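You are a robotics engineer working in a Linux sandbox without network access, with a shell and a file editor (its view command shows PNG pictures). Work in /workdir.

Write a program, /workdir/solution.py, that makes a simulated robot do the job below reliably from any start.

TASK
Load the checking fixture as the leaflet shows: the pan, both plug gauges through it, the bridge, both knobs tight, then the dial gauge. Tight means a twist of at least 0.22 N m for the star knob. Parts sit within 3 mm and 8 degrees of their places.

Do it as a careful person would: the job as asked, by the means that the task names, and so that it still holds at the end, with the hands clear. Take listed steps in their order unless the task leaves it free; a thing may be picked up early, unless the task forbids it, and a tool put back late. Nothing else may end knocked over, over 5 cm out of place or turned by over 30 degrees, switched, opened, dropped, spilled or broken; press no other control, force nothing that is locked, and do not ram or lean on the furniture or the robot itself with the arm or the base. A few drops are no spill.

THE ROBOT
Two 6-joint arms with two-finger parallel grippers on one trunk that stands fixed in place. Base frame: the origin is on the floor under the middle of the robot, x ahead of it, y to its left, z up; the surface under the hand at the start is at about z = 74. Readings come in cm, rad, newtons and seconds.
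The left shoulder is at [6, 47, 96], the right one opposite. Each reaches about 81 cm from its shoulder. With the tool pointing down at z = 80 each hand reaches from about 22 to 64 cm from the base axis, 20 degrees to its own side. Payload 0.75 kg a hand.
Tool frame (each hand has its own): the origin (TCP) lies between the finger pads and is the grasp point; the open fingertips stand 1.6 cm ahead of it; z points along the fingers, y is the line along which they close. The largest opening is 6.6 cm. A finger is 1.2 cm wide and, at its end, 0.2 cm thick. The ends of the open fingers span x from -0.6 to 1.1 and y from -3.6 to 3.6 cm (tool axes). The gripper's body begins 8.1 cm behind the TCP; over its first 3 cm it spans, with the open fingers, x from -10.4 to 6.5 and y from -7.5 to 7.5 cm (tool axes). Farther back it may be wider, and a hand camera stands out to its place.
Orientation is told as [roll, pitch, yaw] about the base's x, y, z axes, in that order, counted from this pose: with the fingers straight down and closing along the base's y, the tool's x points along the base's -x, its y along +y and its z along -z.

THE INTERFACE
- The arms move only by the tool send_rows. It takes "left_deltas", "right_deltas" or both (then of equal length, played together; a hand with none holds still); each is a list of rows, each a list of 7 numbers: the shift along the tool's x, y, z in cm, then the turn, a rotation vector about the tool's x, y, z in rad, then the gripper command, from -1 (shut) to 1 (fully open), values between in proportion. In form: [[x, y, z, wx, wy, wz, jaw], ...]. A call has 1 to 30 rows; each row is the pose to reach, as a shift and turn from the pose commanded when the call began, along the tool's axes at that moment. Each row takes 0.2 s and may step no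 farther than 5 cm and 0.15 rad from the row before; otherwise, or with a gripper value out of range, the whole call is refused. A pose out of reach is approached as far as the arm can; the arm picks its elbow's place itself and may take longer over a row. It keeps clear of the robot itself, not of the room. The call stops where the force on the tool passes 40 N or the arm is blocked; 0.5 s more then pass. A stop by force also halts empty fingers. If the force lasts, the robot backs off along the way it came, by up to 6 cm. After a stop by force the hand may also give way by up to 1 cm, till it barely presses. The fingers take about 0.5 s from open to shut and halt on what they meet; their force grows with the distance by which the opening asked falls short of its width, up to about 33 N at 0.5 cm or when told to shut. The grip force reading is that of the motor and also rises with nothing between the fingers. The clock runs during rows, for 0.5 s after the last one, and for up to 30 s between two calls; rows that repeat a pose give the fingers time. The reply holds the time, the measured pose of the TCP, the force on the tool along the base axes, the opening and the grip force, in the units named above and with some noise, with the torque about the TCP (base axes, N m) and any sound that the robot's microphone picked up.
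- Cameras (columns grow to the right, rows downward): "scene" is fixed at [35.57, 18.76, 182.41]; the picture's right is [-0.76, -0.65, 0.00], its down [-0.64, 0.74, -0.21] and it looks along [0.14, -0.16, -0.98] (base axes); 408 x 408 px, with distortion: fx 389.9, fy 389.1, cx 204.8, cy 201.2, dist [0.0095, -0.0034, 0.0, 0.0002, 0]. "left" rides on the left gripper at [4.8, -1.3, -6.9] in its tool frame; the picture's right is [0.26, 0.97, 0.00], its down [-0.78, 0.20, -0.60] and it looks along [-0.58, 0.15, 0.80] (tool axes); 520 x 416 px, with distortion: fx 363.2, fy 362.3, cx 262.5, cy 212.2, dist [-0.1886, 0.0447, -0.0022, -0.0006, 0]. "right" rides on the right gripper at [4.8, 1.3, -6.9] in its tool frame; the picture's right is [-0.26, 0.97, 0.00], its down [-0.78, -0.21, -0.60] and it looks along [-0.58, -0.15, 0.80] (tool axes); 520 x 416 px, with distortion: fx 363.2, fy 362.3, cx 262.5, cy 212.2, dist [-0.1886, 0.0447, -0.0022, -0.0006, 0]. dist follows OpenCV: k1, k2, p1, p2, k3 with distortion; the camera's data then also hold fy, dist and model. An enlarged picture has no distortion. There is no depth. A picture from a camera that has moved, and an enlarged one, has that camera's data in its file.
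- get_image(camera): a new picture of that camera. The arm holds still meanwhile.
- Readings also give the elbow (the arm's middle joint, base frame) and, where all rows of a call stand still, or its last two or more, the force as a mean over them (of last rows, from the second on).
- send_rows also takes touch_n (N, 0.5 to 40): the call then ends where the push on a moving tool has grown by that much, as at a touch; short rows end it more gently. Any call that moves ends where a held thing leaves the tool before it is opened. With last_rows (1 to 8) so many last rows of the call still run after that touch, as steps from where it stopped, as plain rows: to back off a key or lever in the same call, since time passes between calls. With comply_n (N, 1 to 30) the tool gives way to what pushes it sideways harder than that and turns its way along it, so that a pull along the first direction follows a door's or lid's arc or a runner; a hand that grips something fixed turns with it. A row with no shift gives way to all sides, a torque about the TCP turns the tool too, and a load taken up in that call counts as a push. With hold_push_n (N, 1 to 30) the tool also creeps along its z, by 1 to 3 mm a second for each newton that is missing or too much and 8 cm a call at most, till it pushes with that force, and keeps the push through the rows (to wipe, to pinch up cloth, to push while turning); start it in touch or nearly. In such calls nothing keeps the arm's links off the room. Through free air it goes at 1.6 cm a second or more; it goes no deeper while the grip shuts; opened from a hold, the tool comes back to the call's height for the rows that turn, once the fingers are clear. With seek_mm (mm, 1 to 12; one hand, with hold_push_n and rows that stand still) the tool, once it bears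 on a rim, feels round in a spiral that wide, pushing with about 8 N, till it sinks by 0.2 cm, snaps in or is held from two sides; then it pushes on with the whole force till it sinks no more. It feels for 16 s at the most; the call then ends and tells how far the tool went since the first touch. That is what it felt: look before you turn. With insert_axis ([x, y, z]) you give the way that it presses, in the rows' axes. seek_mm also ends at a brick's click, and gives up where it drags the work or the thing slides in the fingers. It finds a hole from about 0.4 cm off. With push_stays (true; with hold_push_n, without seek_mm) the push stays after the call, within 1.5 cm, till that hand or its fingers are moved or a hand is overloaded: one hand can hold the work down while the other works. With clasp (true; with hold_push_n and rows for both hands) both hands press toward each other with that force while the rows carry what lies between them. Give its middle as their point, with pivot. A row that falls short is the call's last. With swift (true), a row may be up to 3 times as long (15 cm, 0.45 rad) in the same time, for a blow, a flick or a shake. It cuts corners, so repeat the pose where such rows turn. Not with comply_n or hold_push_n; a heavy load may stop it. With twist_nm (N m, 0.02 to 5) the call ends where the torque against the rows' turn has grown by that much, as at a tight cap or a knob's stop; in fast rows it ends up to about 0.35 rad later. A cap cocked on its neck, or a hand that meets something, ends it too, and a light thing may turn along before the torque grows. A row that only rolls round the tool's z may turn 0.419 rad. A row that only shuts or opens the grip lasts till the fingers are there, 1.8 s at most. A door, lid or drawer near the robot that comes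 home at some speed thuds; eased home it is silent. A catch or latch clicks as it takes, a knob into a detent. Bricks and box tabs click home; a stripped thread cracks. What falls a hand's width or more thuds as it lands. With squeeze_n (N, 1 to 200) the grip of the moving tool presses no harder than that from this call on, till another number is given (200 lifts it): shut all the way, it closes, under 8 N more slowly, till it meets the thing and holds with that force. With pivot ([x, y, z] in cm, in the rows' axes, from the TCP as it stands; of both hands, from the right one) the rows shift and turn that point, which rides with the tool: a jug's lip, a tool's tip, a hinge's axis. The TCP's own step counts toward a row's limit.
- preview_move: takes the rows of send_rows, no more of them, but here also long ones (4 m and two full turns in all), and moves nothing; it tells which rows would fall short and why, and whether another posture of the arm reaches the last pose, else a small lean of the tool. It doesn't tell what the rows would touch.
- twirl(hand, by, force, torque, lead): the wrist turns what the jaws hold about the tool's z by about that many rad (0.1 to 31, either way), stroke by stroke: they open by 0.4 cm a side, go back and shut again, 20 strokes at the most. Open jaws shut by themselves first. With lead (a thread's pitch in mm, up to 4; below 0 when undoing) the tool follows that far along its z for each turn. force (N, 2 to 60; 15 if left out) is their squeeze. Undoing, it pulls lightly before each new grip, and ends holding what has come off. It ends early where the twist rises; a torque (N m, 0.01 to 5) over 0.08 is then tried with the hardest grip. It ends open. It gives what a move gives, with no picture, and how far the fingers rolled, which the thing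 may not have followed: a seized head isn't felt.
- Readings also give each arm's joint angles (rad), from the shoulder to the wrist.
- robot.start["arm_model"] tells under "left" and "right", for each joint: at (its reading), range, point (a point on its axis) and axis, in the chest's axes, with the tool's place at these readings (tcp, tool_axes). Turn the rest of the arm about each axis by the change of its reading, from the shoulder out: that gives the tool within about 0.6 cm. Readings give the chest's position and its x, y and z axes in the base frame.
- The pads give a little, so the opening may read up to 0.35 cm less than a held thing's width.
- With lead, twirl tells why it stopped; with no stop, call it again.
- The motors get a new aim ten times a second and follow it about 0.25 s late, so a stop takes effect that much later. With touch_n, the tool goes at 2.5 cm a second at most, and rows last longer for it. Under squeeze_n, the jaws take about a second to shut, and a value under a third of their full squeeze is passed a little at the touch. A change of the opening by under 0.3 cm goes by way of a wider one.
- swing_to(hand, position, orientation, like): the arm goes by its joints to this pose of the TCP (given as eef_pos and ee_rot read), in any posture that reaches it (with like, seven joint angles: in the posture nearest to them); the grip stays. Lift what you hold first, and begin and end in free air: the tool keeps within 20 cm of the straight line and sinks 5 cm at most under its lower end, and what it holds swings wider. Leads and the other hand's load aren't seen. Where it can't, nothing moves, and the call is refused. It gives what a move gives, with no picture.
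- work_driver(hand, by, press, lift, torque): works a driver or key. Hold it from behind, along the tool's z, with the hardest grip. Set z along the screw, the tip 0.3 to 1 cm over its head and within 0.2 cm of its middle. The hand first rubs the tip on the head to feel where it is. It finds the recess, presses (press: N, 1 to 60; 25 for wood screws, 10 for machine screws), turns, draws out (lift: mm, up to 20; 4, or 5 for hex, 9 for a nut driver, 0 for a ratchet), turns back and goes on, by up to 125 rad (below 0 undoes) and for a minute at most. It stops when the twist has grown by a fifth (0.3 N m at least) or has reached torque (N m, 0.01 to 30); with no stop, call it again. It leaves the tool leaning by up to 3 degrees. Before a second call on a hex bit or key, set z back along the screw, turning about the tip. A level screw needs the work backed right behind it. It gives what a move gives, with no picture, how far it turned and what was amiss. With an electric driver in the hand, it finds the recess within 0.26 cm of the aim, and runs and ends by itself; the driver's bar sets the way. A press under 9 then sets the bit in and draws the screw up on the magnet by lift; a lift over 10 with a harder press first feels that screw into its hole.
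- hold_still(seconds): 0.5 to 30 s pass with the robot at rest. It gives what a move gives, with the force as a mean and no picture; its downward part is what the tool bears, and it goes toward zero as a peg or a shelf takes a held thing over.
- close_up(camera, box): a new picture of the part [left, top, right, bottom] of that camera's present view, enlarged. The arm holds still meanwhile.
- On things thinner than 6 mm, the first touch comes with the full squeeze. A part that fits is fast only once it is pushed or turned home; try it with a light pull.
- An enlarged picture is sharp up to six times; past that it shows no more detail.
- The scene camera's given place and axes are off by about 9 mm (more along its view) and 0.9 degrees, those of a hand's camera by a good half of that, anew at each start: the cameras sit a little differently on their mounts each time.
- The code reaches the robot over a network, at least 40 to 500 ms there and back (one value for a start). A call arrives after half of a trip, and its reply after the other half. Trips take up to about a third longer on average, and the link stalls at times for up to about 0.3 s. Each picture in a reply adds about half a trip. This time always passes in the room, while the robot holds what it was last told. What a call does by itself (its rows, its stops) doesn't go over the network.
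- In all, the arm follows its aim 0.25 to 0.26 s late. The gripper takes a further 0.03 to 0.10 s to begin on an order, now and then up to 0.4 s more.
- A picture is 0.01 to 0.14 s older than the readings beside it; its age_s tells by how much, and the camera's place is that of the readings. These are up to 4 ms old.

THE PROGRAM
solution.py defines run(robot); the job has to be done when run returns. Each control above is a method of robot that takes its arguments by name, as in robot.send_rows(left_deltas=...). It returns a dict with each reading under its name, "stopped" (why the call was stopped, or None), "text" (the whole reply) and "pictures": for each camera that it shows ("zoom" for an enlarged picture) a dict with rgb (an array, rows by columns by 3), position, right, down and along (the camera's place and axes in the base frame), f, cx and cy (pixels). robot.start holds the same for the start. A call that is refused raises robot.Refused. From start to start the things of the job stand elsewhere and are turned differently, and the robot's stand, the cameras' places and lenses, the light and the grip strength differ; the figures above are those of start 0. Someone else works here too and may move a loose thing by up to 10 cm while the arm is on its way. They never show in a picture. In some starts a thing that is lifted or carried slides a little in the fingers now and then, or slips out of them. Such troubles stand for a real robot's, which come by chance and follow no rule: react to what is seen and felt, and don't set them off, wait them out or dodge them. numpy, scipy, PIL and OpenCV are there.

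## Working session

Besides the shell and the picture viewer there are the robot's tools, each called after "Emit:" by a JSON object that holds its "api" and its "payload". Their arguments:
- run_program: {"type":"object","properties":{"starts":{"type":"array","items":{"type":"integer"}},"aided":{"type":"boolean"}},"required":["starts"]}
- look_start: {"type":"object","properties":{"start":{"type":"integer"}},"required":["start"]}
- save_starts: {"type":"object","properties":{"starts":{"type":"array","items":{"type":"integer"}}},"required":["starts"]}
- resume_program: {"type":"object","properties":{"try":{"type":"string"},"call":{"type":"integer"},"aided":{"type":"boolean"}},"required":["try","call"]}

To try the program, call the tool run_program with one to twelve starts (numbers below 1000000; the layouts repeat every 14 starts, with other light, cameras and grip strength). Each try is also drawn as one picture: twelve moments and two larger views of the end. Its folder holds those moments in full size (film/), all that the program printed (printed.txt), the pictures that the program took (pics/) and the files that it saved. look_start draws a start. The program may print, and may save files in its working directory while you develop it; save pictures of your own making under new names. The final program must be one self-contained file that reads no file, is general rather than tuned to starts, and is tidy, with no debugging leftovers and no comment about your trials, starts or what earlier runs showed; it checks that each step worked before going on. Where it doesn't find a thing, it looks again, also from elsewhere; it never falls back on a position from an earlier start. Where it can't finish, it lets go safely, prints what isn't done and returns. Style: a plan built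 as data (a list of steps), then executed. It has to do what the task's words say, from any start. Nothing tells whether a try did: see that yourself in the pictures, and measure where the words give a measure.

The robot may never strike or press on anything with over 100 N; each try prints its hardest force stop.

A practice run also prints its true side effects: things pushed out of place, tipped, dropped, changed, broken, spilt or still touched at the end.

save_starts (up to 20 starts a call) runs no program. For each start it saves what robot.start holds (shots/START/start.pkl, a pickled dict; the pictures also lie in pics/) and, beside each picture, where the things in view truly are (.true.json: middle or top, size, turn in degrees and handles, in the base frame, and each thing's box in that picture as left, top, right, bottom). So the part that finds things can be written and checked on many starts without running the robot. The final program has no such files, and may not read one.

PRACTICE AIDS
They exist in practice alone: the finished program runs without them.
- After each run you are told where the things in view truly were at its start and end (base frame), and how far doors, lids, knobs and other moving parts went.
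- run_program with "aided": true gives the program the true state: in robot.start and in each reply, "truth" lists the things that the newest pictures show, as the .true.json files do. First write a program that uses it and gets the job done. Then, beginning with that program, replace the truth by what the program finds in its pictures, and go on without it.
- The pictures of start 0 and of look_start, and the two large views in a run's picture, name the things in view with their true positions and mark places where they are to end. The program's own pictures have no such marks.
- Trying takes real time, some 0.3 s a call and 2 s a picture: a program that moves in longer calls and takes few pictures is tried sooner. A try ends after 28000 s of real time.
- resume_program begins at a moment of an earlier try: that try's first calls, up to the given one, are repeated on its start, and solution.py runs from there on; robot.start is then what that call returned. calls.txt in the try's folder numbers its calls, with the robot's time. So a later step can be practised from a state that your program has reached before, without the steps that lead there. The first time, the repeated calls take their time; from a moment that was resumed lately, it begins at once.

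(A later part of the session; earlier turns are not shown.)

```bash
cd /workdir && wc -l src/*.py && cat b.sh && cat src/a_base.py src/c_things.py
```

```text
   142 src/a_base.py
   177 src/b_solids.py
   140 src/c_things.py
   206 src/d_vision.py
   165 src/e_find.py
   266 src/f_arm.py
   252 src/g_cell.py
   192 src/h_plan.py
   340 src/i_work.py
   270 src/j_job.py
  2150 total
#!/bin/bash
# dev build: b.sh [main]
cd /workdir; cat src/*.py dev/hook.py ${1:-exp/main.py} > solution.py; python3 -m py_compile solution.py && OMP_NUM_THREADS=1 python3 -c "import solution"
from itertools import product

import numpy as np
import cv2
from scipy.spatial import ConvexHull
from scipy.spatial.transform import Rotation
from scipy import ndimage

# ---------------------------------------------------------------- geometry (cm, rad)
EX, EY, EZ = np.eye(3)
HANDS = ("left", "right")


def unit(v):
    v = np.asarray(v, float)
    return v / (np.linalg.norm(v, axis=-1, keepdims=True) + 1e-12)


def rot(v):
    return cv2.Rodrigues(np.asarray(v, float).reshape(3, 1))[0]


def rotvec(m):
    v = np.array([m[2, 1] - m[1, 2], m[0, 2] - m[2, 0], m[1, 0] - m[0, 1]]) / 2
    s, c = np.sqrt(v @ v), (m[0, 0] + m[1, 1] + m[2, 2] - 1) / 2
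    if c < -0.99:
        return Rotation.from_matrix(m).as_rotvec()
    return v * (np.arctan2(s, c) / s if s > 1e-9 else 1.0)


def pose(r=None, p=(0, 0, 0)):
    t = np.eye(4)
    if r is not None:
        t[:3, :3] = r
    t[:3, 3] = p
    return t


def inv(t):
    return pose(t[:3, :3].T, -t[:3, :3].T @ t[:3, 3])


def twist(t):
    return np.concatenate([t[:3, 3], rotvec(t[:3, :3])])


def apply(t, pts):
    return np.asarray(pts, float) @ t[:3, :3].T + t[:3, 3]


def shifted(t, d):
    return pose(t[:3, :3], t[:3, 3] + d)


def turned(t, w, about):
    r = rot(w)
    return pose(r @ t[:3, :3], about + r @ (t[:3, 3] - about))


def wrap(a, period=2 * np.pi):
    return (a + period / 2) % period - period / 2


def angle(a, b):
    return float(np.arccos(np.clip(unit(a) @ unit(b), -1, 1)))


def frame(z, y):
    """Axes with the given z and a y as near as may be to the given one."""
    z = unit(z)
    y = unit(y - z * (y @ z))
    return np.column_stack([np.cross(y, z), y, z])


def gap(a, b):
    """Distance and angle between two poses."""
    c = (np.trace(a[:3, :3].T @ b[:3, :3]) - 1) / 2
    return float(np.linalg.norm(a[:3, 3] - b[:3, 3])), float(np.arccos(np.clip(c, -1, 1)))


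def between(a, b, s):
    w = rotvec(b[:3, :3] @ a[:3, :3].T)
    return pose(rot(w * s) @ a[:3, :3], a[:3, 3] * (1 - s) + b[:3, 3] * s)


class Chain:
    """Kinematics of one arm: waist, shoulder, elbow and a ball wrist."""
    JOINTS = [0, 1, 3, 4, 5, 6]
    TOOL = np.array([[0.0, 0, 1], [0, 1, 0], [-1, 0, 0]])
    upper, crank, fore, hand, longest = 30.585, 0.196, 30.0, 19.974, 60.15

    def __init__(self, model, chest):
        self.sign = np.sign(model["axis"][0][2])
        self.shoulder = np.array(model["point"][1]) + np.round(chest, 1)
        self.low, self.high = np.array(model["range"], float)[self.JOINTS].T

    def links(self, q):
        """Tool pose, and a point and the axis of each joint."""
        s = self.sign
        r0 = rot(EZ * s * q[0])
        a = q[1] + self.crank
        elbow = self.shoulder + r0 @ np.array([np.sin(a), 0, np.cos(a)]) * self.upper
        r2 = r0 @ rot(EY * (q[1] + q[2] - np.pi / 2))
        wrist = elbow + r2[:, 0] * self.fore
        r3 = r2 @ rot(EX * s * q[3])
        r4 = r3 @ rot(EY * q[4])
        r5 = r4 @ rot(EX * s * q[5])
        tool = pose(r5 @ self.TOOL, wrist + r4[:, 0] * self.hand)
        points = np.array([self.shoulder, self.shoulder, elbow, wrist, wrist, wrist])
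        axes = np.array([EZ * s, r0[:, 1], r0[:, 1], r2[:, 0] * s, r3[:, 1], r4[:, 0] * s])
        return tool, points, axes

    def forward(self, q):
        return self.links(q)[0]

    def stretch(self, t):
        """From the shoulder to the wrist, for one tool pose or many."""
        return t[..., :3, 3] - t[..., :3, 2] * self.hand - self.shoulder

    def inverse(self, t):
        """Joint angles with the elbow up and the wrist bent down; a wrist out of reach is drawn in."""
        w = self.stretch(t)
        d = np.clip(np.linalg.norm(w, axis=-1), 12.0, self.longest)
        heading, line = np.arctan2(w[..., 1], w[..., 0]), np.arccos(np.clip(w[..., 2] / d, -1, 1))
        a = line - np.arccos((self.upper ** 2 + d * d - self.fore ** 2) / (2 * self.upper * d))
        b = line + np.arccos((self.fore ** 2 + d * d - self.upper ** 2) / (2 * self.fore * d))
        x = np.stack([np.sin(b) * np.cos(heading), np.sin(b) * np.sin(heading), np.cos(b)], -1)
        y = np.stack([-np.sin(heading), np.cos(heading), 0 * b], -1)
        m = np.stack([x, y, np.cross(x, y)], -2) @ t[..., :3, :3] @ self.TOOL.T
        return np.stack([self.sign * heading, a - self.crank, b - a + self.crank,
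                         self.sign * np.arctan2(m[..., 1, 0], -m[..., 2, 0]), np.arccos(np.clip(m[..., 0, 0], -1, 1)),
                         self.sign * np.arctan2(m[..., 0, 1], m[..., 0, 2])], -1)


def read_pose(reply, hand):
    r = Rotation.from_euler("xyz", reply[hand + "_ee_rot"]).as_matrix() @ np.diag([-1.0, 1, -1])
    return pose(r, reply[hand + "_eef_pos"])


def camera_pose(picture):
    u, _, vt = np.linalg.svd(np.column_stack([picture["right"], picture["down"], picture["along"]]))
    return pose(u @ vt, picture["position"])


# ---------------------------------------------------------------- the things of the job
TABLE, BENCH_HALF = 74.0, 65.0                      # the fixture is bolted to the middle of the bench
ROUND_AT, SQUARE_AT = (-2.8, 4.5), (2.8, -4.5)      # the bushes, and the holes in the pan
STUD_Y, BUSH_TOP, POST_TOP, STUD_TOP = 10.6, 3.18, 6.0, 8.6
PAN_FLOOR, BRIDGE_TOP = 0.2, 1.2
PAD = np.array([0.3, 0.0, 1.0])                     # middle of the fingertips' pads in the tool frame
SIDES = (-1, 1)


def square(profile):
    return [(r, r, z) for r, z in profile]


def block(material, x, y, z):
    return [(material, np.array([[a, b, c] for a in x for b in y for c in z], float))]


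def fixture_pieces():
    top = 1.98
    pieces = slab("blue", [(8.14, 13.945, 0), (8.14, 13.945, top - 0.06), (8.08, 13.885, top)])
    pieces += lathe("green", [(1.27, top), (1.27, BUSH_TOP)], ROUND_AT) + disc("hole", 0.635, BUSH_TOP, ROUND_AT)
    pieces += slab("yellow", square([(1.29, top), (1.29, BUSH_TOP)]), SQUARE_AT)
    pieces += patch("hole", 0.635, BUSH_TOP, SQUARE_AT)
    for i in SIDES:
        pieces += lathe("black", [(0.98, top), (0.98, POST_TOP)], (0, i * STUD_Y))
        pieces += lathe("steel", [(0.39, POST_TOP), (0.39, STUD_TOP - 0.2), (0.3, STUD_TOP)], (0, i * STUD_Y))
        pieces += lathe("steel", [(0.855, top), (0.855, BUSH_TOP)], (3.0 * i, 5.0 * i))
        for j in SIDES:
            pieces += lathe("any", [(0.43, top), (0.43, top + 0.1)], (6.805 * i, 12.505 * j))
            for at in ((5.57 * i, 4.8 * j), (2.6 * i, 8.07 * j)):
                pieces += lathe("steel", [(0.49, top), (0.49, 3.82), (0.17, 4.8)], at)
    return pieces


def rack_pieces():
    pieces = slab("wood", [(6.49, 9.475, 0), (6.49, 9.475, 1.6)])
    pieces += lathe("black", [(0.87, 1.6), (0.87, 5.6)], (3.0, -5.5)) + disc("hole", 0.5, 5.6, (3.0, -5.5))
    pieces += disc("hole", 0.66, 1.6, (-3.5, 6.47)) + patch("hole", 0.685, 1.6, (-3.5, 0.0))
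    for y in (0.48, 6.48):
        pieces += lathe("steel", [(0.33, 1.6), (0.33, 2.2)], (3.0, y))
    for i in SIDES:
        for j in SIDES:
            pieces += lathe("any", [(0.43, 1.6), (0.43, 1.7)], (5.6 * i, 8.59 * j))
    return pieces


def pan_pieces():
    pieces = slab("steel", [(4.85, 7.35, 0), (4.85, 7.35, PAN_FLOOR)])
    for i in SIDES:
        for x, y in (((4.85 * i, 5.0 * i), (-7.5, 7.5)), ((-5.0, 5.0), (7.35 * i, 7.5 * i))):
            pieces += block("any", x, y, (0, 2.797)) + block("rim", x, y, (2.797, 2.8))
    for layer, (material, r) in enumerate((("green", 1.185), ("steel", 0.865), ("any", 0.635)), 1):
        pieces += disc(material, r, PAN_FLOOR, ROUND_AT, layer)
    for layer, (material, r) in enumerate((("yellow", 1.145), ("steel", 0.835), ("any", 0.645)), 1):
        pieces += patch(material, r, PAN_FLOOR, SQUARE_AT, layer)
    return pieces


def bridge_pieces():
    pieces = slab("orange", [(1.295, 12.2, 0.015), (1.295, 12.2, BRIDGE_TOP - 0.015)])
    for y, r in ((-STUD_Y, 0.44), (0, 0.41), (STUD_Y, 0.44)):
        pieces += disc("hole", r, BRIDGE_TOP - 0.015, (0, y)) + disc("hole", r, 0.012, (0, y))
    return pieces


def knob_pieces():
    def grip(r):
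        return [(r - 0.18, 0.8), (r, 0.96), (r, 1.86), (r - 0.1, 1.98)]
    pieces = lathe("brass", [(0.853, 0), (0.853, 0.8)]) + lathe("black", grip(1.537))
    pieces += disc("hole", 0.44, 1.98) + disc("hole", 0.44, -0.003)
    for a in np.arange(6) * np.pi / 3:
        pieces += lathe("black", grip(0.705), (0.995 * np.cos(a), 0.995 * np.sin(a)))
    return pieces


def dial_pieces():
    stem = [(0.1, 0), (0.2, 0.18), (0.2, 1.8), (0.29, 1.8), (0.4, 1.9), (0.4, 3.78), (0.7, 3.78), (0.7, 4.38)]
    case = [(1.955, 4.38), (2.1, 4.525), (2.1, 5.865), (1.965, 6.0)]
    return lathe("steel", stem) + lathe("black", case) + disc("white", 1.914, 6.0)


def finger_pieces(side):
    """A finger as stacked sections (z, x from, x to, y from, y to), y counted from its tip's inner edge."""
    sections = [(1.583, -0.185, 0.818, 0.0, 0.175), (-3.0, -1.87, 1.72, 0.482, 2.23), (-3.7, -2.15, 1.85, 0.53, 2.5),
                (-4.6, -2.5, 2.62, 0.68, 2.65), (-5.2, -2.7, 2.73, 0.72, 2.72), (-7.3, -2.0, 2.3, 0.75, 2.75)]
    rings = [[[x, side * y, z] for x in (x0, x1) for y in (y0, y1)] for z, x0, x1, y0, y1 in sections]
    return [("finger", np.array(a + b)) for a, b in zip(rings, rings[1:])]


PIN = [(0.48, 0), (0.6, 0.12), (0.6, 1.2)]
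FINGERS = {side: Shape(finger_pieces(side), 0.2) for side in SIDES}
PALM = Shape(block("any", (-2.1, 2.1), (-7.5, 7.5), (-10.2, -8.0)) + block("any", (-4.0, 3.6), (-3.6, 3.6), (-22, -8.5))
             + block("any", (-11.3, -4.0), (-2.6, 2.6), (-14.0, -9.3)) + block("any", (2.1, 5.2), (-1.8, 1.8), (-8.9, -7.9)), 1.0)
LENS = Shape(block("any", (-1.5, 1.5), (-0.8, 0.8), (-2.1, -0.5)), 0.4)     # in the camera's frame
FOREARM = Shape(block("any", (-3.5, 3.5), (-4.5, 4.5), (-32, 2)), 1.5)
BENCH = Shape(block("any", (-30, 120), (-110, 110), (TABLE - 30, TABLE)), 60.0)
STAND = Shape(block("any", (-20, 19.5), (-66, 66), (TABLE, TABLE + 10)), 3.0)


def spins(count, span=2 * np.pi):
    return np.array([pose(rot(EZ * a)) for a in np.arange(count) * span / count])


def tilted(degrees):
    return pose(rot(EY * np.radians(degrees)))


def attitudes(tilts, count, span=2 * np.pi):
    """A part's axis at these tilts, pointing in count ways (fewer where it is steep)."""
    return [s @ tilted(tilt) for tilt in tilts for s in spins(max(1, round(count * np.sin(np.radians(tilt)))), span)]


class Kind:
    """A sort of thing: its shape, and what it takes to find it.

    cues are (paint, the point of the thing that it marks, its size); tries are the attitudes to search;
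    grain is how many pixels to the cm that search needs, and leeway how far from its cue the thing may be;
    mixups are the moves that leave most of its outline as it is."""

    def __init__(self, name, shape, cues, tries, grain, leeway, flat=False, mixups=()):
        self.name, self.shape, self.cues, self.tries = name, shape, cues, tries
        self.grain, self.leeway, self.flat, self.mixups = grain, leeway, flat, mixups


HALF_TURN = spins(2)[1:]
FIXTURE = Kind("fixture", Shape(fixture_pieces(), 0.3), [("blue", (0, 0, 2), 7.0)], spins(60), 1.5, 4.0, True, HALF_TURN)
RACK = Kind("rack", Shape(rack_pieces(), 0.3), [("wood", (0, 0, 1.6), 5.0)], spins(48), 1.8, 4.0, True, HALF_TURN)
LEAFLET = Kind("leaflet", Shape([("white", np.array([[x, 21.1 * i, z] for x, z in ((0, 0), (15.3, 26.6), (20.5, 0)) for i in SIDES]))], 0.6),
               [("print", (7.6, 0, 13.3), 12.0)], pose(rot(-EZ * 0.5)) @ spins(12, 1.09), 1.0, 16.0, True)
PAN = Kind("pan", Shape(pan_pieces(), 0.25), [("odd", (0, 0, 1.4), 6.0), ("green", (*ROUND_AT, 0.2), 1.0), ("yellow", (*SQUARE_AT, 0.2), 1.0)], spins(48), 2.0, 3.5, True, HALF_TURN)
BRIDGE = Kind("bridge", Shape(bridge_pieces(), 0.2), [("orange", (0, 0, 0.6), 7.0)], spins(45, np.pi), 2.5, 4.0, True,
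              [pose(p=side * STUD_Y * EY) for side in SIDES])
ROUND_PLUG = Kind("round plug gauge", Shape(lathe("steel", PIN) + lathe("green", [(0.83, 1.2), (0.892, 1.27), (0.892, 4.3), (0.8, 4.4)]), 0.2),
                  [("green", (0, 0, 2.8), 0.8)], attitudes((0, 45, 90, 135, 180), 16), 7.0, 0.9)
SQUARE_PLUG = Kind("square plug gauge", Shape(slab("steel", square(PIN)) + slab("yellow", square([(0.824, 1.2), (0.824, 4.33), (0.76, 4.4)])), 0.2),
                   [("yellow", (0, 0, 2.8), 0.8)], attitudes((45, 90, 135), 16) + [s @ tilted(t) for t in (0, 180) for s in spins(5, np.pi / 2)], 7.0, 0.9)
KNOB = Kind("star knob", Shape(knob_pieces(), 0.2), [("odd", (0, 0, 1.4), 1.0)], attitudes((45, 90, 135), 12) + [s @ tilted(t) for t in (0, 180) for s in spins(3, np.pi / 3)], 7.0, 1.5)
DIAL = Kind("dial gauge", Shape(dial_pieces(), 0.2), [("odd", (0, 0, 5.0), 1.0)], attitudes((0, 22, 45, 67, 90, 120, 150, 180), 20), 5.5, 2.4)
```

```bash
cd /workdir && cat src/f_arm.py
```

```text
# ---------------------------------------------------------------- one arm
OPEN, EMPTY = 6.6, 0.07     # the jaws' widest opening, and the least that they read with something between them


class Trouble(Exception):
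    """Something didn't go as planned; the step has to be taken up afresh."""


def fingers_of(tool, width):
    return [Body(FINGERS[s], pose(p=(0, s * width / 2, 0)), tool) for s in SIDES]


def weigh(told, noise):
    """Square root of an information matrix, once independent noise is added."""
    cover = np.linalg.inv(told + 1e-3 * np.eye(len(told))) + np.diag(np.square(noise))
    return np.linalg.inv(np.linalg.cholesky((cover + cover.T) / 2))


class Arm:
    """Knows where an arm truly is, and moves it in spite of its soft, sticky joints."""
    SAG = np.radians([0, 0.176, 0.085, 0, 0, 0])             # for each N m of weight
    DRAG = np.radians([0.15, 0.55, 0.55, 0.2, 0.3, 0.12])    # how far a moving joint trails its aim
    LOAD_DRAG = np.radians([0, 0.08, 0, 0, 0, 0])            # and how much farther for each N m
    WRIST = np.arange(6) >= 3
    LOW = np.array([-1.9, -1.3, 0.3, -2.4, 0.3, -2.85])
    HIGH = np.array([1.9, 1.195, 2.7, 2.4, 2.1, 2.85])
    DOUBT = np.array([3, 3, 0.1, 1e-3, 1e-3, 0.03, 0.007, 0.009, 0.009, 0.044, 0.044, 0.044, 0.7, 0.7, 0.7, 0.008, 0.008, 0.008])

    def __init__(self, robot, name):
        start = robot.start
        self.robot, self.name = robot, name
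        self.chain = Chain(start["arm_model"][name], start["chest position"])
        self.given_mount = inv(read_pose(start, name)) @ camera_pose(start["pictures"][name])
        self.errors, self.sightings = np.zeros(18), []
        self.base, self.offsets, self.mount = self.unpack(self.errors)
        self.bias = np.zeros((2, 6))
        self.opening, self.held, self.grip = OPEN, None, Body(None, pose(p=PAD))
        self.read(start)
        self.aim, self.aim_known = self.slack(), False

    # where it is
    def unpack(self, errors):
        """The base's pose, the joints' offsets and the camera's mount that these errors stand for."""
        return (pose(rot(errors[3:6]), errors[:3]), errors[6:12], self.given_mount @ pose(rot(errors[15:]), errors[12:15]))

    def read(self, reply):
        q = np.array(reply[self.name + "_joint angles"])[Chain.JOINTS]
        tool, points, axes = self.chain.links(q)
        told = read_pose(reply, self.name)
        jac = np.vstack([np.cross(axes, tool[:3, 3] - points).T / 0.012, axes.T / 0.001, np.eye(6) / 0.0006])
        miss = np.concatenate([(told[:3, 3] - tool[:3, 3]) / 0.012, rotvec(told[:3, :3] @ tool[:3, :3].T) / 0.001, np.zeros(6)])
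        self.reading = q + np.linalg.solve(jac.T @ jac, jac.T @ miss)
        self.width, self.stop = reply[self.name + "_gripper_width"], reply.get("stopped") or ""
        self.twist = -told[:3, 2] @ reply[self.name + "_wrist_torque"]
        self.place()

    def place(self):
        self.q = self.reading + self.offsets
        self.tool = self.grip.parent = Body(None, self.tool_at(self.q))
        self.camera = Body(None, self.mount, self.tool)

    def calibrate(self):
        """Fits the arm's errors to where its camera was seen to be: in the room, or (no reading) on the hand."""
        def misfit(errors):
            base, offsets, mount = self.unpack(errors)
            return np.concatenate([errors / self.DOUBT] + [
                weight @ twist(inv(seen) @ (mount if q is None else base @ self.chain.forward(q + offsets) @ mount))
                for q, seen, weight in self.sightings])
        for turn in range(5):
            miss = misfit(self.errors)
            jac = np.column_stack([(misfit(self.errors + 1e-6 * e) - miss) / 1e-6 for e in np.eye(18)])
            odd = np.square(miss[18:].reshape(-1, 6)).sum(1) * (turn > 1)
            trust = np.concatenate([np.ones(18), np.repeat(1 / (1 + odd / 30), 6)])
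            self.errors = self.errors - np.linalg.solve(jac.T @ (jac * trust[:, None]), jac.T @ (miss * trust))
        self.base, self.offsets, self.mount = self.unpack(self.errors)
        self.place()

    @property
    def shoulder(self):
        return apply(self.base, self.chain.shoulder)

    def tool_at(self, q):
        return self.base @ self.chain.forward(q)

    def joints(self, t):
        return self.chain.inverse(inv(self.base) @ t)

    def strain(self, t):
        """How awkward tool poses are for the arm; inf where they are out of its reach."""
        t = inv(self.base) @ t
        q, far = self.chain.inverse(t), np.linalg.norm(self.chain.stretch(t), axis=-1)
        cost = (0.5 * np.clip((far - 57) / 3, 0, 1) ** 2 + 0.3 * np.clip((32 - far) / 10, 0, 1) ** 2
                + 0.4 * np.clip((q[..., 1] - 1.15) / 0.045, 0, 1) ** 2 + 0.4 * np.clip((0.8 - q[..., 4]) / 0.5, 0, 1) ** 2
                + 0.05 * q[..., 3] ** 2 + 0.015 * q[..., 5] ** 2)
        return np.where((far < 59.8) & (q > self.LOW).all(-1) & (q < self.HIGH).all(-1), cost, np.inf)

    def limbs(self, q):
        _, points, axes = self.chain.links(q)
        return [Body(FOREARM, self.base @ pose(frame(b - a, axes[1]), b)) for a, b in (points[1:3], points[2:4])]

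    def bulk(self, tool):
        return [Body(PALM, parent=tool), Body(LENS, self.given_mount, tool)]

    def bodies(self, q=None):
        """The arm's solids as it stands, or as it would stand with other joint angles."""
        tool = self.tool if q is None else Body(None, self.tool_at(q))
        return fingers_of(tool, self.width) + self.bulk(tool) + self.limbs(self.q if q is None else q)

    def solve(self, goal, point, q=None, lever=1.0):
        """Joint angles that take a point of the tool to its place at the goal pose.

        The waist is held still, and so is the elbow unless the shoulder is at its end."""
        q, goal = np.array(self.q if q is None else q), inv(self.base) @ goal
        weight = np.array([1, 1, 1, 1, 1, lever])
        for free in ([1, 3, 4, 5], [2, 3, 4, 5]):
            for _ in range(4):
                tool, points, axes = self.chain.links(q)
                at = apply(tool, point)
                jac = (np.hstack([np.cross(axes, at - points), axes]) * weight)[free].T
                miss = np.concatenate([apply(goal, point) - at, rotvec(goal[:3, :3] @ tool[:3, :3].T)]) * weight
                q[free] += np.linalg.solve(jac.T @ jac + 1e-4 * np.eye(4), jac.T @ miss)
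            if q[1] <= self.HIGH[1]:
                break
            q[1] = self.HIGH[1]
        return q

    def column(self, goal, point, heights, lever=1.0):
        """Postures that take a point of the tool to these heights above its place at the goal."""
        return [self.solve(shifted(goal, EZ * h), point, lever=lever) for h in heights]

    def raised(self, q, by):
        """Joint angles with the tool about so much higher, by the shoulder alone."""
        reach = np.hypot(*(self.chain.forward(q)[:2, 3] - self.chain.shoulder[:2]))
        return q - np.eye(6)[1] * by / reach

    # how it moves
    def lag(self, q, way):
        """Where the joints come to rest beside their aims after moving this way (0: not moving)."""
        tool, points, axes = self.chain.links(q)
        weight = np.zeros(6)
        for kg, at, count in ((0.8, points[1:3].mean(0), 2), (0.9, points[2:4].mean(0), 3), (0.9, apply(tool, -12.5 * EZ), 6)):
            weight[:count] += (np.cross(at - points, -0.0981 * kg * EZ) * axes).sum(1)[:count]
        learnt = (self.bias[0] * (1 - way) + self.bias[1] * (1 + way)) / 2
        return self.SAG * weight - way * (self.DRAG + self.LOAD_DRAG * np.abs(weight)) + learnt

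    def slack(self):
        """The aims that leave no pull in the joints as they stand."""
        return self.reading - self.lag(self.q, np.zeros(6))

    def play(self, aims, **options):
        """Sends joint aims as rows. Tells whether they ran to their end."""
        rows, last = [], self.aim
        only_rolls = np.abs(np.array(aims) - last)[:, :5].max() < 1e-6
        for aim in aims:
            shift, turn = gap(self.chain.forward(last), self.chain.forward(aim))
            steps = abs(aim[5] - last[5]) / 0.41 if only_rolls else max(shift / 4.6, turn / 0.138)
            rows += list(np.linspace(last, aim, 2 + int(steps))[1:])
            last = aim
        for i in range(0, len(rows), 30):
            origin = inv(self.chain.forward(self.aim))
            deltas = [[*map(float, twist(origin @ self.chain.forward(aim))), float(2 * self.opening / OPEN - 1)]
                      for aim in rows[i:i + 30]]
            reply = self.robot.send_rows(**{self.name + "_deltas": deltas}, **options)
            self.read(reply)
            if self.stop:
                self.aim, self.aim_known = self.slack(), False
                return False
            self.aim = rows[i + len(deltas) - 1]
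            self.aim_known &= "out of reach" not in reply["text"]
        return True

    def follow(self, path):
        """Leads the joints along a path, a row for each point, and learns from where they end."""
        way, last, aims = np.zeros(6), self.q, []
        for q in path:
            way, last = np.where(np.abs(q - last) > 1e-5, np.sign(q - last), way), q
            aims.append(q - self.offsets - self.lag(q, way))
        ended = self.play(aims + aims[-1:])
        if ended:
            miss = np.clip(self.q - last, -0.012, 0.012) * 0.8
            self.bias = np.clip(self.bias + miss * [way <= 0, way >= 0], -0.025, 0.025)
        return ended

    def glide(self, path, pace=1.0):
        """Moves through free air along a path of joint angles, easing in and out."""
        path = np.vstack([self.q, path])
        poses = [self.chain.forward(q) for q in path]
        steps = np.array([gap(a, b) for a, b in zip(poses, poses[1:])]) / [4.0, 0.125]
        steps = np.maximum(steps.max(1), np.abs(np.diff(path, axis=0)).max(1) / 0.16) / pace
        along = np.concatenate([[0], np.cumsum(steps + 1e-9)])
        count = int(np.ceil(along[-1] + min(3, 2 * np.sqrt(along[-1]))))
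        speed = np.minimum(1, np.minimum(np.arange(count) + 0.7, count - np.arange(count) - 0.6) / 3)
        marks = np.cumsum(speed) / speed.sum() * along[-1]
        if not self.follow(np.column_stack([np.interp(marks, along, joint) for joint in path.T])):
            raise Trouble(f"the {self.name} arm was stopped on its way")

    def rest(self):
        """Lets the joints stand where they are, with no pull left in them."""
        self.follow([self.q])

    def set_jaws(self, opening, **options):
        self.opening = float(np.clip(opening, 0, OPEN))
        self.play([self.aim] * 2, **options)

    def renew_aim(self):
        """After a stop the commanded pose is known only roughly: in free air, set it anew."""
        aim = self.slack()
        t = self.chain.forward(aim)
        turn = Rotation.from_matrix(t[:3, :3] @ np.diag([-1.0, 1, -1])).as_euler("xyz")
        try:
            reply = self.robot.swing_to(hand=self.name, position=t[:3, 3].tolist(), orientation=turn.tolist(),
                                        like=np.insert(aim, 2, 0).tolist())
        except self.robot.Refused:
            return
        self.read(reply)
        self.aim, self.aim_known = aim, not self.stop

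    def miss(self, goal, point, lever):
        """How far from its place at the goal a point of the tool would land if the shoulder alone were lowered."""
        q = self.solve(goal, point, lever=lever)
        landing = self.tool_at(np.where(np.arange(6) == 1, q, self.q))
        askew = rotvec(self.tool_at(q)[:3, :3] @ landing[:3, :3].T)[2]
        return np.hypot(np.linalg.norm(apply(landing, point) - apply(goal, point)), askew * lever)

    def urge(self, q, moving):
        """One small step toward joint angles; only the moving joints are pulled past their friction."""
        way = np.clip((q - self.q) / 0.002, -1, 1) * moving
        return self.play([q - self.offsets - self.lag(q, way)] * 2)

    def settle(self, goal, point, within=0.15):
        """Takes a point of the tool the last millimetres down to its place at the goal, and rests there.

        Returns how far above that place it ends."""
        last, extra, rested = np.inf, 0.0, False
        for _ in range(12):
            off = apply(self.tool.pose, point) - apply(goal, point)
            moving = np.where(self.WRIST, 0.6 * (np.hypot(*off[:2]) > within), off[2] > 0.22)
            last, extra = off[2], min(extra + 0.0025, 0.01) if off[2] > last - 0.05 else 0.0
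            if off[2] < -0.4:
                self.glide(self.column(goal, point, [0.5, 1.0, 0.4]), 0.08)
            elif moving.any():
                q = self.solve(shifted(goal, EZ * off[2] * (1 - 0.6 * moving[1])), point)
                self.urge(q + extra * (moving == 1) * (q > self.q + 1e-4), moving)
            elif rested:
                return off[2]
            else:
                self.rest()
            rested = off[2] >= -0.4 and not moving.any()
        self.rest()
        return (apply(self.tool.pose, point) - apply(goal, point))[2]

    def spin(self, axis, point, by, pace):
        """Joint aims that turn the tool about a line of its own, by pace rad a row."""
        tool = self.tool.pose
        angles = np.linspace(0, by, int(abs(by) / pace) + 2)
        path = self.joints(np.array([tool @ turned(np.eye(4), axis * a, point) for a in angles]))
        way = np.clip(np.diff(path, axis=0) / 0.002, -1, 1)
        return self.aim + path[1:] - path[0] + way * self.DRAG

    def trim(self, goal, point, within, lever=1.0):
        """Sets the wrist so that lowering the shoulder alone takes a point of the tool to its place at the goal."""
        for _ in range(5):
            if self.miss(goal, point, lever) > within:
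                self.urge(np.where(self.WRIST, self.solve(goal, point, lever=lever), self.q), 0.6 * self.WRIST)
```

```bash
cd /workdir && cat src/g_cell.py
```

```text
# ---------------------------------------------------------------- the cell: looking, finding, travelling
LOOSE = (BRIDGE, PAN, ROUND_PLUG, SQUARE_PLUG, KNOB, KNOB, DIAL)
CAMERA_DOUBT = (0.1, 0.1, 0.1, 0.003, 0.003, 0.003)


def tint_of(picture):
    chroma = View(picture["rgb"], 1.0, (0, 0), None).chroma.reshape(-1, 2)
    return np.median(chroma[np.abs(chroma).max(1) < max(0.25, np.quantile(np.abs(chroma).max(1), 0.2))], 0)


class Cell:
    """What is known of the bench, with the means to learn more and to move the arms over it."""

    def __init__(self, robot):
        self.robot = robot
        self.lenses = {name: {k: v for k, v in p.items() if k != "rgb"} | {"size": np.array(p["rgb"].shape[1::-1]), "tint": tint_of(p)}
                       for name, p in robot.start["pictures"].items()}
        self.overhead = Body(None, camera_pose(self.lenses["scene"]))
        self.arms = [Arm(robot, name) for name in HANDS]
        self.things, self.fixture = [], None
        self.false_leads, self.failed_grips = [], []

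    def other(self, arm):
        return self.arms[arm is self.arms[0]]

    def besides(self, *things):
        return [t for t in self.things if t not in things]

    def obstacles(self, *exempt):
        return self.besides(*exempt) + [Body(BENCH), Body(STAND, self.arms[0].base)]

    # pictures
    def look(self, arm, point=None, span=None):
        """A view from an arm's camera (None: from overhead), enlarged to span cm about a point if one is given."""
        name, camera = (arm.name, arm.camera) if arm else ("scene", Body(parent=self.overhead))
        lens = self.lenses[name]
        corner, size = np.zeros(2), lens["size"]
        if point is not None:
            p = apply(inv(camera.pose), point)
            depth = max(p[2], 1.0)
            spread = min(p[:2] @ p[:2] / depth ** 2, 1.5)
            uv = p[:2] / depth * (1 + lens["dist"][0] * spread + lens["dist"][1] * spread ** 2) * lens["f"] + [lens["cx"], lens["cy"]]
            size = np.round(size * np.clip(span * lens["f"] / depth / size[1], 1 / 6, 1))
            corner = np.clip(np.round(uv - size / 2), 0, lens["size"] - size)
        picture = self.robot.close_up(camera=name, box=[int(n) for n in (*corner, *(corner + size))])["pictures"]["zoom"]
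        arms = [b for a in self.arms for b in (a.bodies()[:2] if a is arm else a.bodies())]
        return View(picture["rgb"], picture["f"], (picture["cx"] - 0.5, picture["cy"] - 0.5), camera, lens["tint"], arms)

    def anchor(self, views, *others):
        """Corrects the cameras of views by what they show of the fixture, and of other things in known places."""
        for view in views:
            fit([(view, body) for body in (self.fixture, *others)], self.things, {view.camera: CAMERA_DOUBT}, (10, 5, 3))
        return views

    def viewpoints(self, arm, target, distances, slopes):
        """Postures that show the arm's camera a target above the fingers: joint angles, eyes and costs, roll last."""
        far, slope, turn, roll = np.meshgrid(distances, np.radians(slopes), np.arange(18) * np.pi / 9, np.arange(12) * np.pi / 6, indexing="ij")
        angles = np.stack([turn, np.pi / 2 + slope, roll], -1).reshape(-1, 3)
        cameras = np.tile(np.eye(4), (len(angles), 1, 1))
        cameras[:, :3, :3] = Rotation.from_euler("ZYZ", angles).as_matrix()
        cameras[:, :3, 3] = target - cameras[:, :3, 2] * far.reshape(-1, 1)
        tools = cameras @ pose(rot(-0.25 * EX)) @ inv(arm.mount)
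        return arm.joints(tools).reshape(-1, 12, 6), cameras[::12, :3, 3], arm.strain(tools).reshape(-1, 12)

    def go_and_see(self, arm, body, distances, slopes, unlike=(), toward=None, room=2.5):
        """Takes an arm's camera to where it sees a body well, from another side than the eyes in unlike do."""
        target = body.middle
        postures, eyes, cost = self.viewpoints(arm, target, distances, slopes)
        cost += 0.12 * np.abs(postures - arm.q).max(-1) + 0.12 * np.abs(postures - (arm.q if toward is None else toward)).max(-1)
        postures, cost = postures[np.arange(len(cost)), cost.argmin(1)], cost.min(1)
        for eye in unlike:
            cost += 2.0 * (unit(eyes - target) @ unit(eye - target)) ** 4
        points = apply(body.pose, body.shape.points[::1 + len(body.shape.points) // 60])
        screens = self.besides(body) + self.other(arm).bodies()
        best, least = None, np.inf
        for i in np.argsort(cost):
            if cost[i] >= least:
                break
            if self.room(arm, postures[i], self.obstacles()) < 2.5 or self.room(arm, postures[i], self.reach_of(self.other(arm)), room) < room:
                continue
            hidden = cast(screens, eyes[i], unit(points - eyes[i]))[0] < np.linalg.norm(points - eyes[i], axis=1) - 0.3
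            if cost[i] + 2.5 * hidden.mean() < least:
                best, least = postures[i], cost[i] + 2.5 * hidden.mean()
        if best is not None and np.abs(best - arm.q).max() > 0.06:
            self.travel(arm, best, give_way=self.other(arm).held is body)
            arm.rest()
        return best is not None

    # travelling
    def reach_of(self, arm):
        return arm.bodies() + ([arm.held] if arm.held else [])

    def room(self, arm, q, obstacles, most=3.0):
        """How near an arm in a posture, and what it holds, come to obstacles."""
        movers = arm.bodies(q)
        if arm.held:
            movers.append(Body(arm.held.shape, arm.tool_at(q) @ inv(arm.tool.pose) @ arm.held.pose))
        return room_between(movers, [b for b in obstacles if b is not arm.held], most)

    def way(self, arm, goal, obstacles):
        """A path of joint angles to a goal that clears the obstacles and rises no higher than need be."""
        count = int(np.abs((goal - arm.q) * [60, 60, 40, 20, 20, 12]).sum() / 4) + 2
        line = np.linspace(arm.q, goal, count)
        heights = np.array([arm.tool_at(q)[2, 3] for q in line]) - TABLE
        order = np.argsort(np.arange(count) * 0.618 % 1)
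        for margin in (2.2, 1.2, 0.3):
            for floor in (0, 6, 9, 12, 15, 19, 24, 30, 38):
                path = [arm.raised(q, max(0.0, floor - h)) for q, h in zip(line, heights)]
                if all(self.room(arm, path[i], obstacles, margin) >= margin for i in order):
                    return [*path, goal]
        raise Trouble(f"the {arm.name} arm finds no free way")

    def travel(self, arm, goal, give_way=False):
        """Takes an arm to a posture; the other arm makes way unless this one is to."""
        other = self.other(arm)
        if not arm.aim_known:
            if self.room(arm, arm.q, self.obstacles(), 6.0) < 6.0:
                arm.glide([arm.raised(arm.q, 6.0)])
            arm.renew_aim()
        path = self.way(arm, goal, self.obstacles() + (self.reach_of(other) if give_way else []))
        if not give_way and any(self.room(arm, q, self.reach_of(other), 3.5) < 3.5 for q in path):
            self.park(other)
        arm.glide(path, 0.7 if arm.held else 1.0)

    def park(self, arm):
        """Takes an arm out to its own side, off the bench's working area."""
        side = np.sign(arm.shoulder[1])
        q = arm.chain.inverse(pose(rot(EZ * side * 1.1) @ np.diag([-1.0, 1, -1]), (16.5, 67 * side, TABLE + 28)))
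        if np.abs(q - arm.q).max() > 0.1:
            self.travel(arm, q, give_way=True)

    # finding
    def sightings(self, kind, overview, arm, propped=False):
        """Follows up the clues to a kind of thing in an overview: for each a closer view, a score and a pose."""
        for cue, anchor, size in kind.cues:
            span = 2 * (kind.shape.radius + np.linalg.norm(kind.shape.centre - anchor) + kind.leeway)
            for uv in clues(overview, self.things, cue, size, 8 if cue == "odd" and size < 3 else 3):
                spot = overview.on_level(uv, TABLE + anchor[2])
                view = self.look(arm, spot, span)
                yield view, *search(kind, [view], self.things, view.project(spot), anchor, propped)

    def find(self, kind, overview, arm=None):
        """Takes note of the best sighting of a kind of thing that an overview leads to. Tells whether there is one."""
        best, found = SEEN, []
        for propped in (False, True) if kind in (PAN, BRIDGE) else (False,):
            for view, score, place in self.sightings(kind, overview, arm, propped) if best < LIKELY else ():
                thing = Thing(kind, place)
                score -= 0.1 * sum(k is kind and np.linalg.norm(spot - thing.middle) < 3 for k, spot in self.false_leads)
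                if score > best and is_new(thing, view, self.things):
                    best, found = score, [thing]
                if best > SURE:
                    break
        self.things += found
        return bool(found)

    def missing(self):
        kinds = [LEAFLET, RACK, *LOOSE]
        for thing in self.things:
            if thing.kind in kinds:
                kinds.remove(thing.kind)
        return kinds

    def overviews(self):
        """Views of the bench, each a greater effort than the one before, with the arm that took it (None: overhead)."""
        yield self.look(None), None
        for arm in self.arms:
            self.park(arm)
        yield self.look(None), None
        middle = self.fixture.pose[1, 3] if self.fixture else 0.0
        spots = [np.array([x, middle + y, TABLE]) for y in (0, -24, 24, -48, 48) for x in (38, 60)]
        for spot in spots:
            yield self.look(None, spot, 36.0), None
        for spot in spots:
            arm = min(self.arms, key=lambda a: np.linalg.norm(a.shoulder - spot))
            if self.go_and_see(arm, Body(KNOB.shape, pose(p=spot)), (28, 34), (45, 60, 75)):
                yield self.look(arm), arm

    def survey(self, needed=LOOSE):
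        """Looks for the parts that aren't accounted for, until the needed kinds are."""
        for overview, arm in self.overviews():
            for kind in self.missing():
                self.find(kind, overview, arm)
            if not any(kind in needed for kind in self.missing()):
                return
        raise Trouble("can't find the " + " and the ".join(kind.name for kind in self.missing()))

    def find_fixture(self):
        """Finds the fixture and what stands by it. All places are counted from the fixture as it is found here."""
        for arm in sorted(self.arms, key=lambda a: -abs(a.tool.pose[1, 3])):
            self.park(arm)
        for overview, arm in self.overviews():
            fits = [register(view, place, 3.0) for view, _, place in self.sightings(FIXTURE, overview, arm)]
            score, fixture, _ = best_of(fits + [(0.0, None, None)])
            if score > SEEN:
                break
        else:
            raise Trouble("can't find the fixture")
        self.things, self.fixture = [fixture], fixture
        self.overhead.local = register(self.look(None, fixture.middle, 38.0), fixture.pose, 1e-3)[2]
        overview = self.look(None)
        for kind in self.missing():
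            self.find(kind, overview)

    # calibrating
    def sight(self, arm, rough):
        """Learns an arm's errors from a look at the fixture and at its own fingers. Tells whether the look was good."""
        view, fixture = self.look(arm), self.fixture
        handle = Body(None, arm.camera.pose)
        arm.tool.attach(handle)
        start, tried, coarse = handle.local, [], view.shrunk(6)
        for roll in (-0.07, 0.0, 0.07) if rough else ():
            handle.local = start @ pose(rot(EZ * roll))
            (u, v), score = slide(coarse, [fixture], self.things, 20)
            tried.append((score, handle.local @ pose(rot(np.array([v, -u, 0]) / coarse.f * 0.9))))
        handle.local = best_of(tried + [(0.0, start)])[1]
        for by, reaches in ((6, (5, 3)), (3, (6, 4)), (1, (6, 4, 3)))[0 if rough else 1:]:
            told = fit([(view.shrunk(by), fixture)], self.things, {handle: (3, 3, 3, 0.1, 0.1, 0.1)}, reaches)
        good = agreement([view], fixture, self.things) > SEEN
        if good:
            arm.sightings.append((arm.reading, handle.local, weigh(told, [0.02] * 3 + [0.001] * 3)))
        if good and not rough:
            fingers = [b for b in view.arms if b.parent is arm.tool]
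            for by in (3, 1):
                told = fit([(view.shrunk(by), f) for f in fingers], self.things, {arm.camera: (0.5, 0.5, 0.5, 0.01, 0.01, 0.01)}, (6, 4))
            if min(agreement([view], f, self.things) for f in fingers) > SEEN:
                arm.sightings.append((None, arm.camera.local, weigh(told, [0.03] * 3 + [0.003] * 3)))
        arm.calibrate()
        return good

    def calibrate(self, hand):
        """Shows a hand's camera the fixture from postures as unlike as may be."""
        arm = self.arms[HANDS.index(hand)]
        postures, _, cost = self.viewpoints(arm, self.fixture.middle, (24, 30), (40, 55, 72))
        postures, taken, good = postures[cost < 0.6], [], 0
        scale = np.array([2, 1, 1, 1, 1.5, 0.6])
        while good < 7:
            if len(taken) >= 14 or not len(postures):
                raise Trouble(f"the {arm.name} hand's camera doesn't make out the fixture")
            if taken:
                merit = np.min([np.linalg.norm((postures - q) * scale, axis=1) for q in taken], 0)
                merit -= 0.15 * np.abs(postures - arm.q).max(1)
            else:
                merit = -np.abs(postures[:, [3, 5]]).sum(1)
            q = postures[merit.argmax()]
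            postures = np.delete(postures, merit.argmax(), 0)
            if self.room(arm, q, self.obstacles(), 7.0) >= (7.0 if good < 2 else 4.0):
                self.travel(arm, q)
                arm.rest()
                taken.append(q)
                good += self.sight(arm, rough=good < 3)
```

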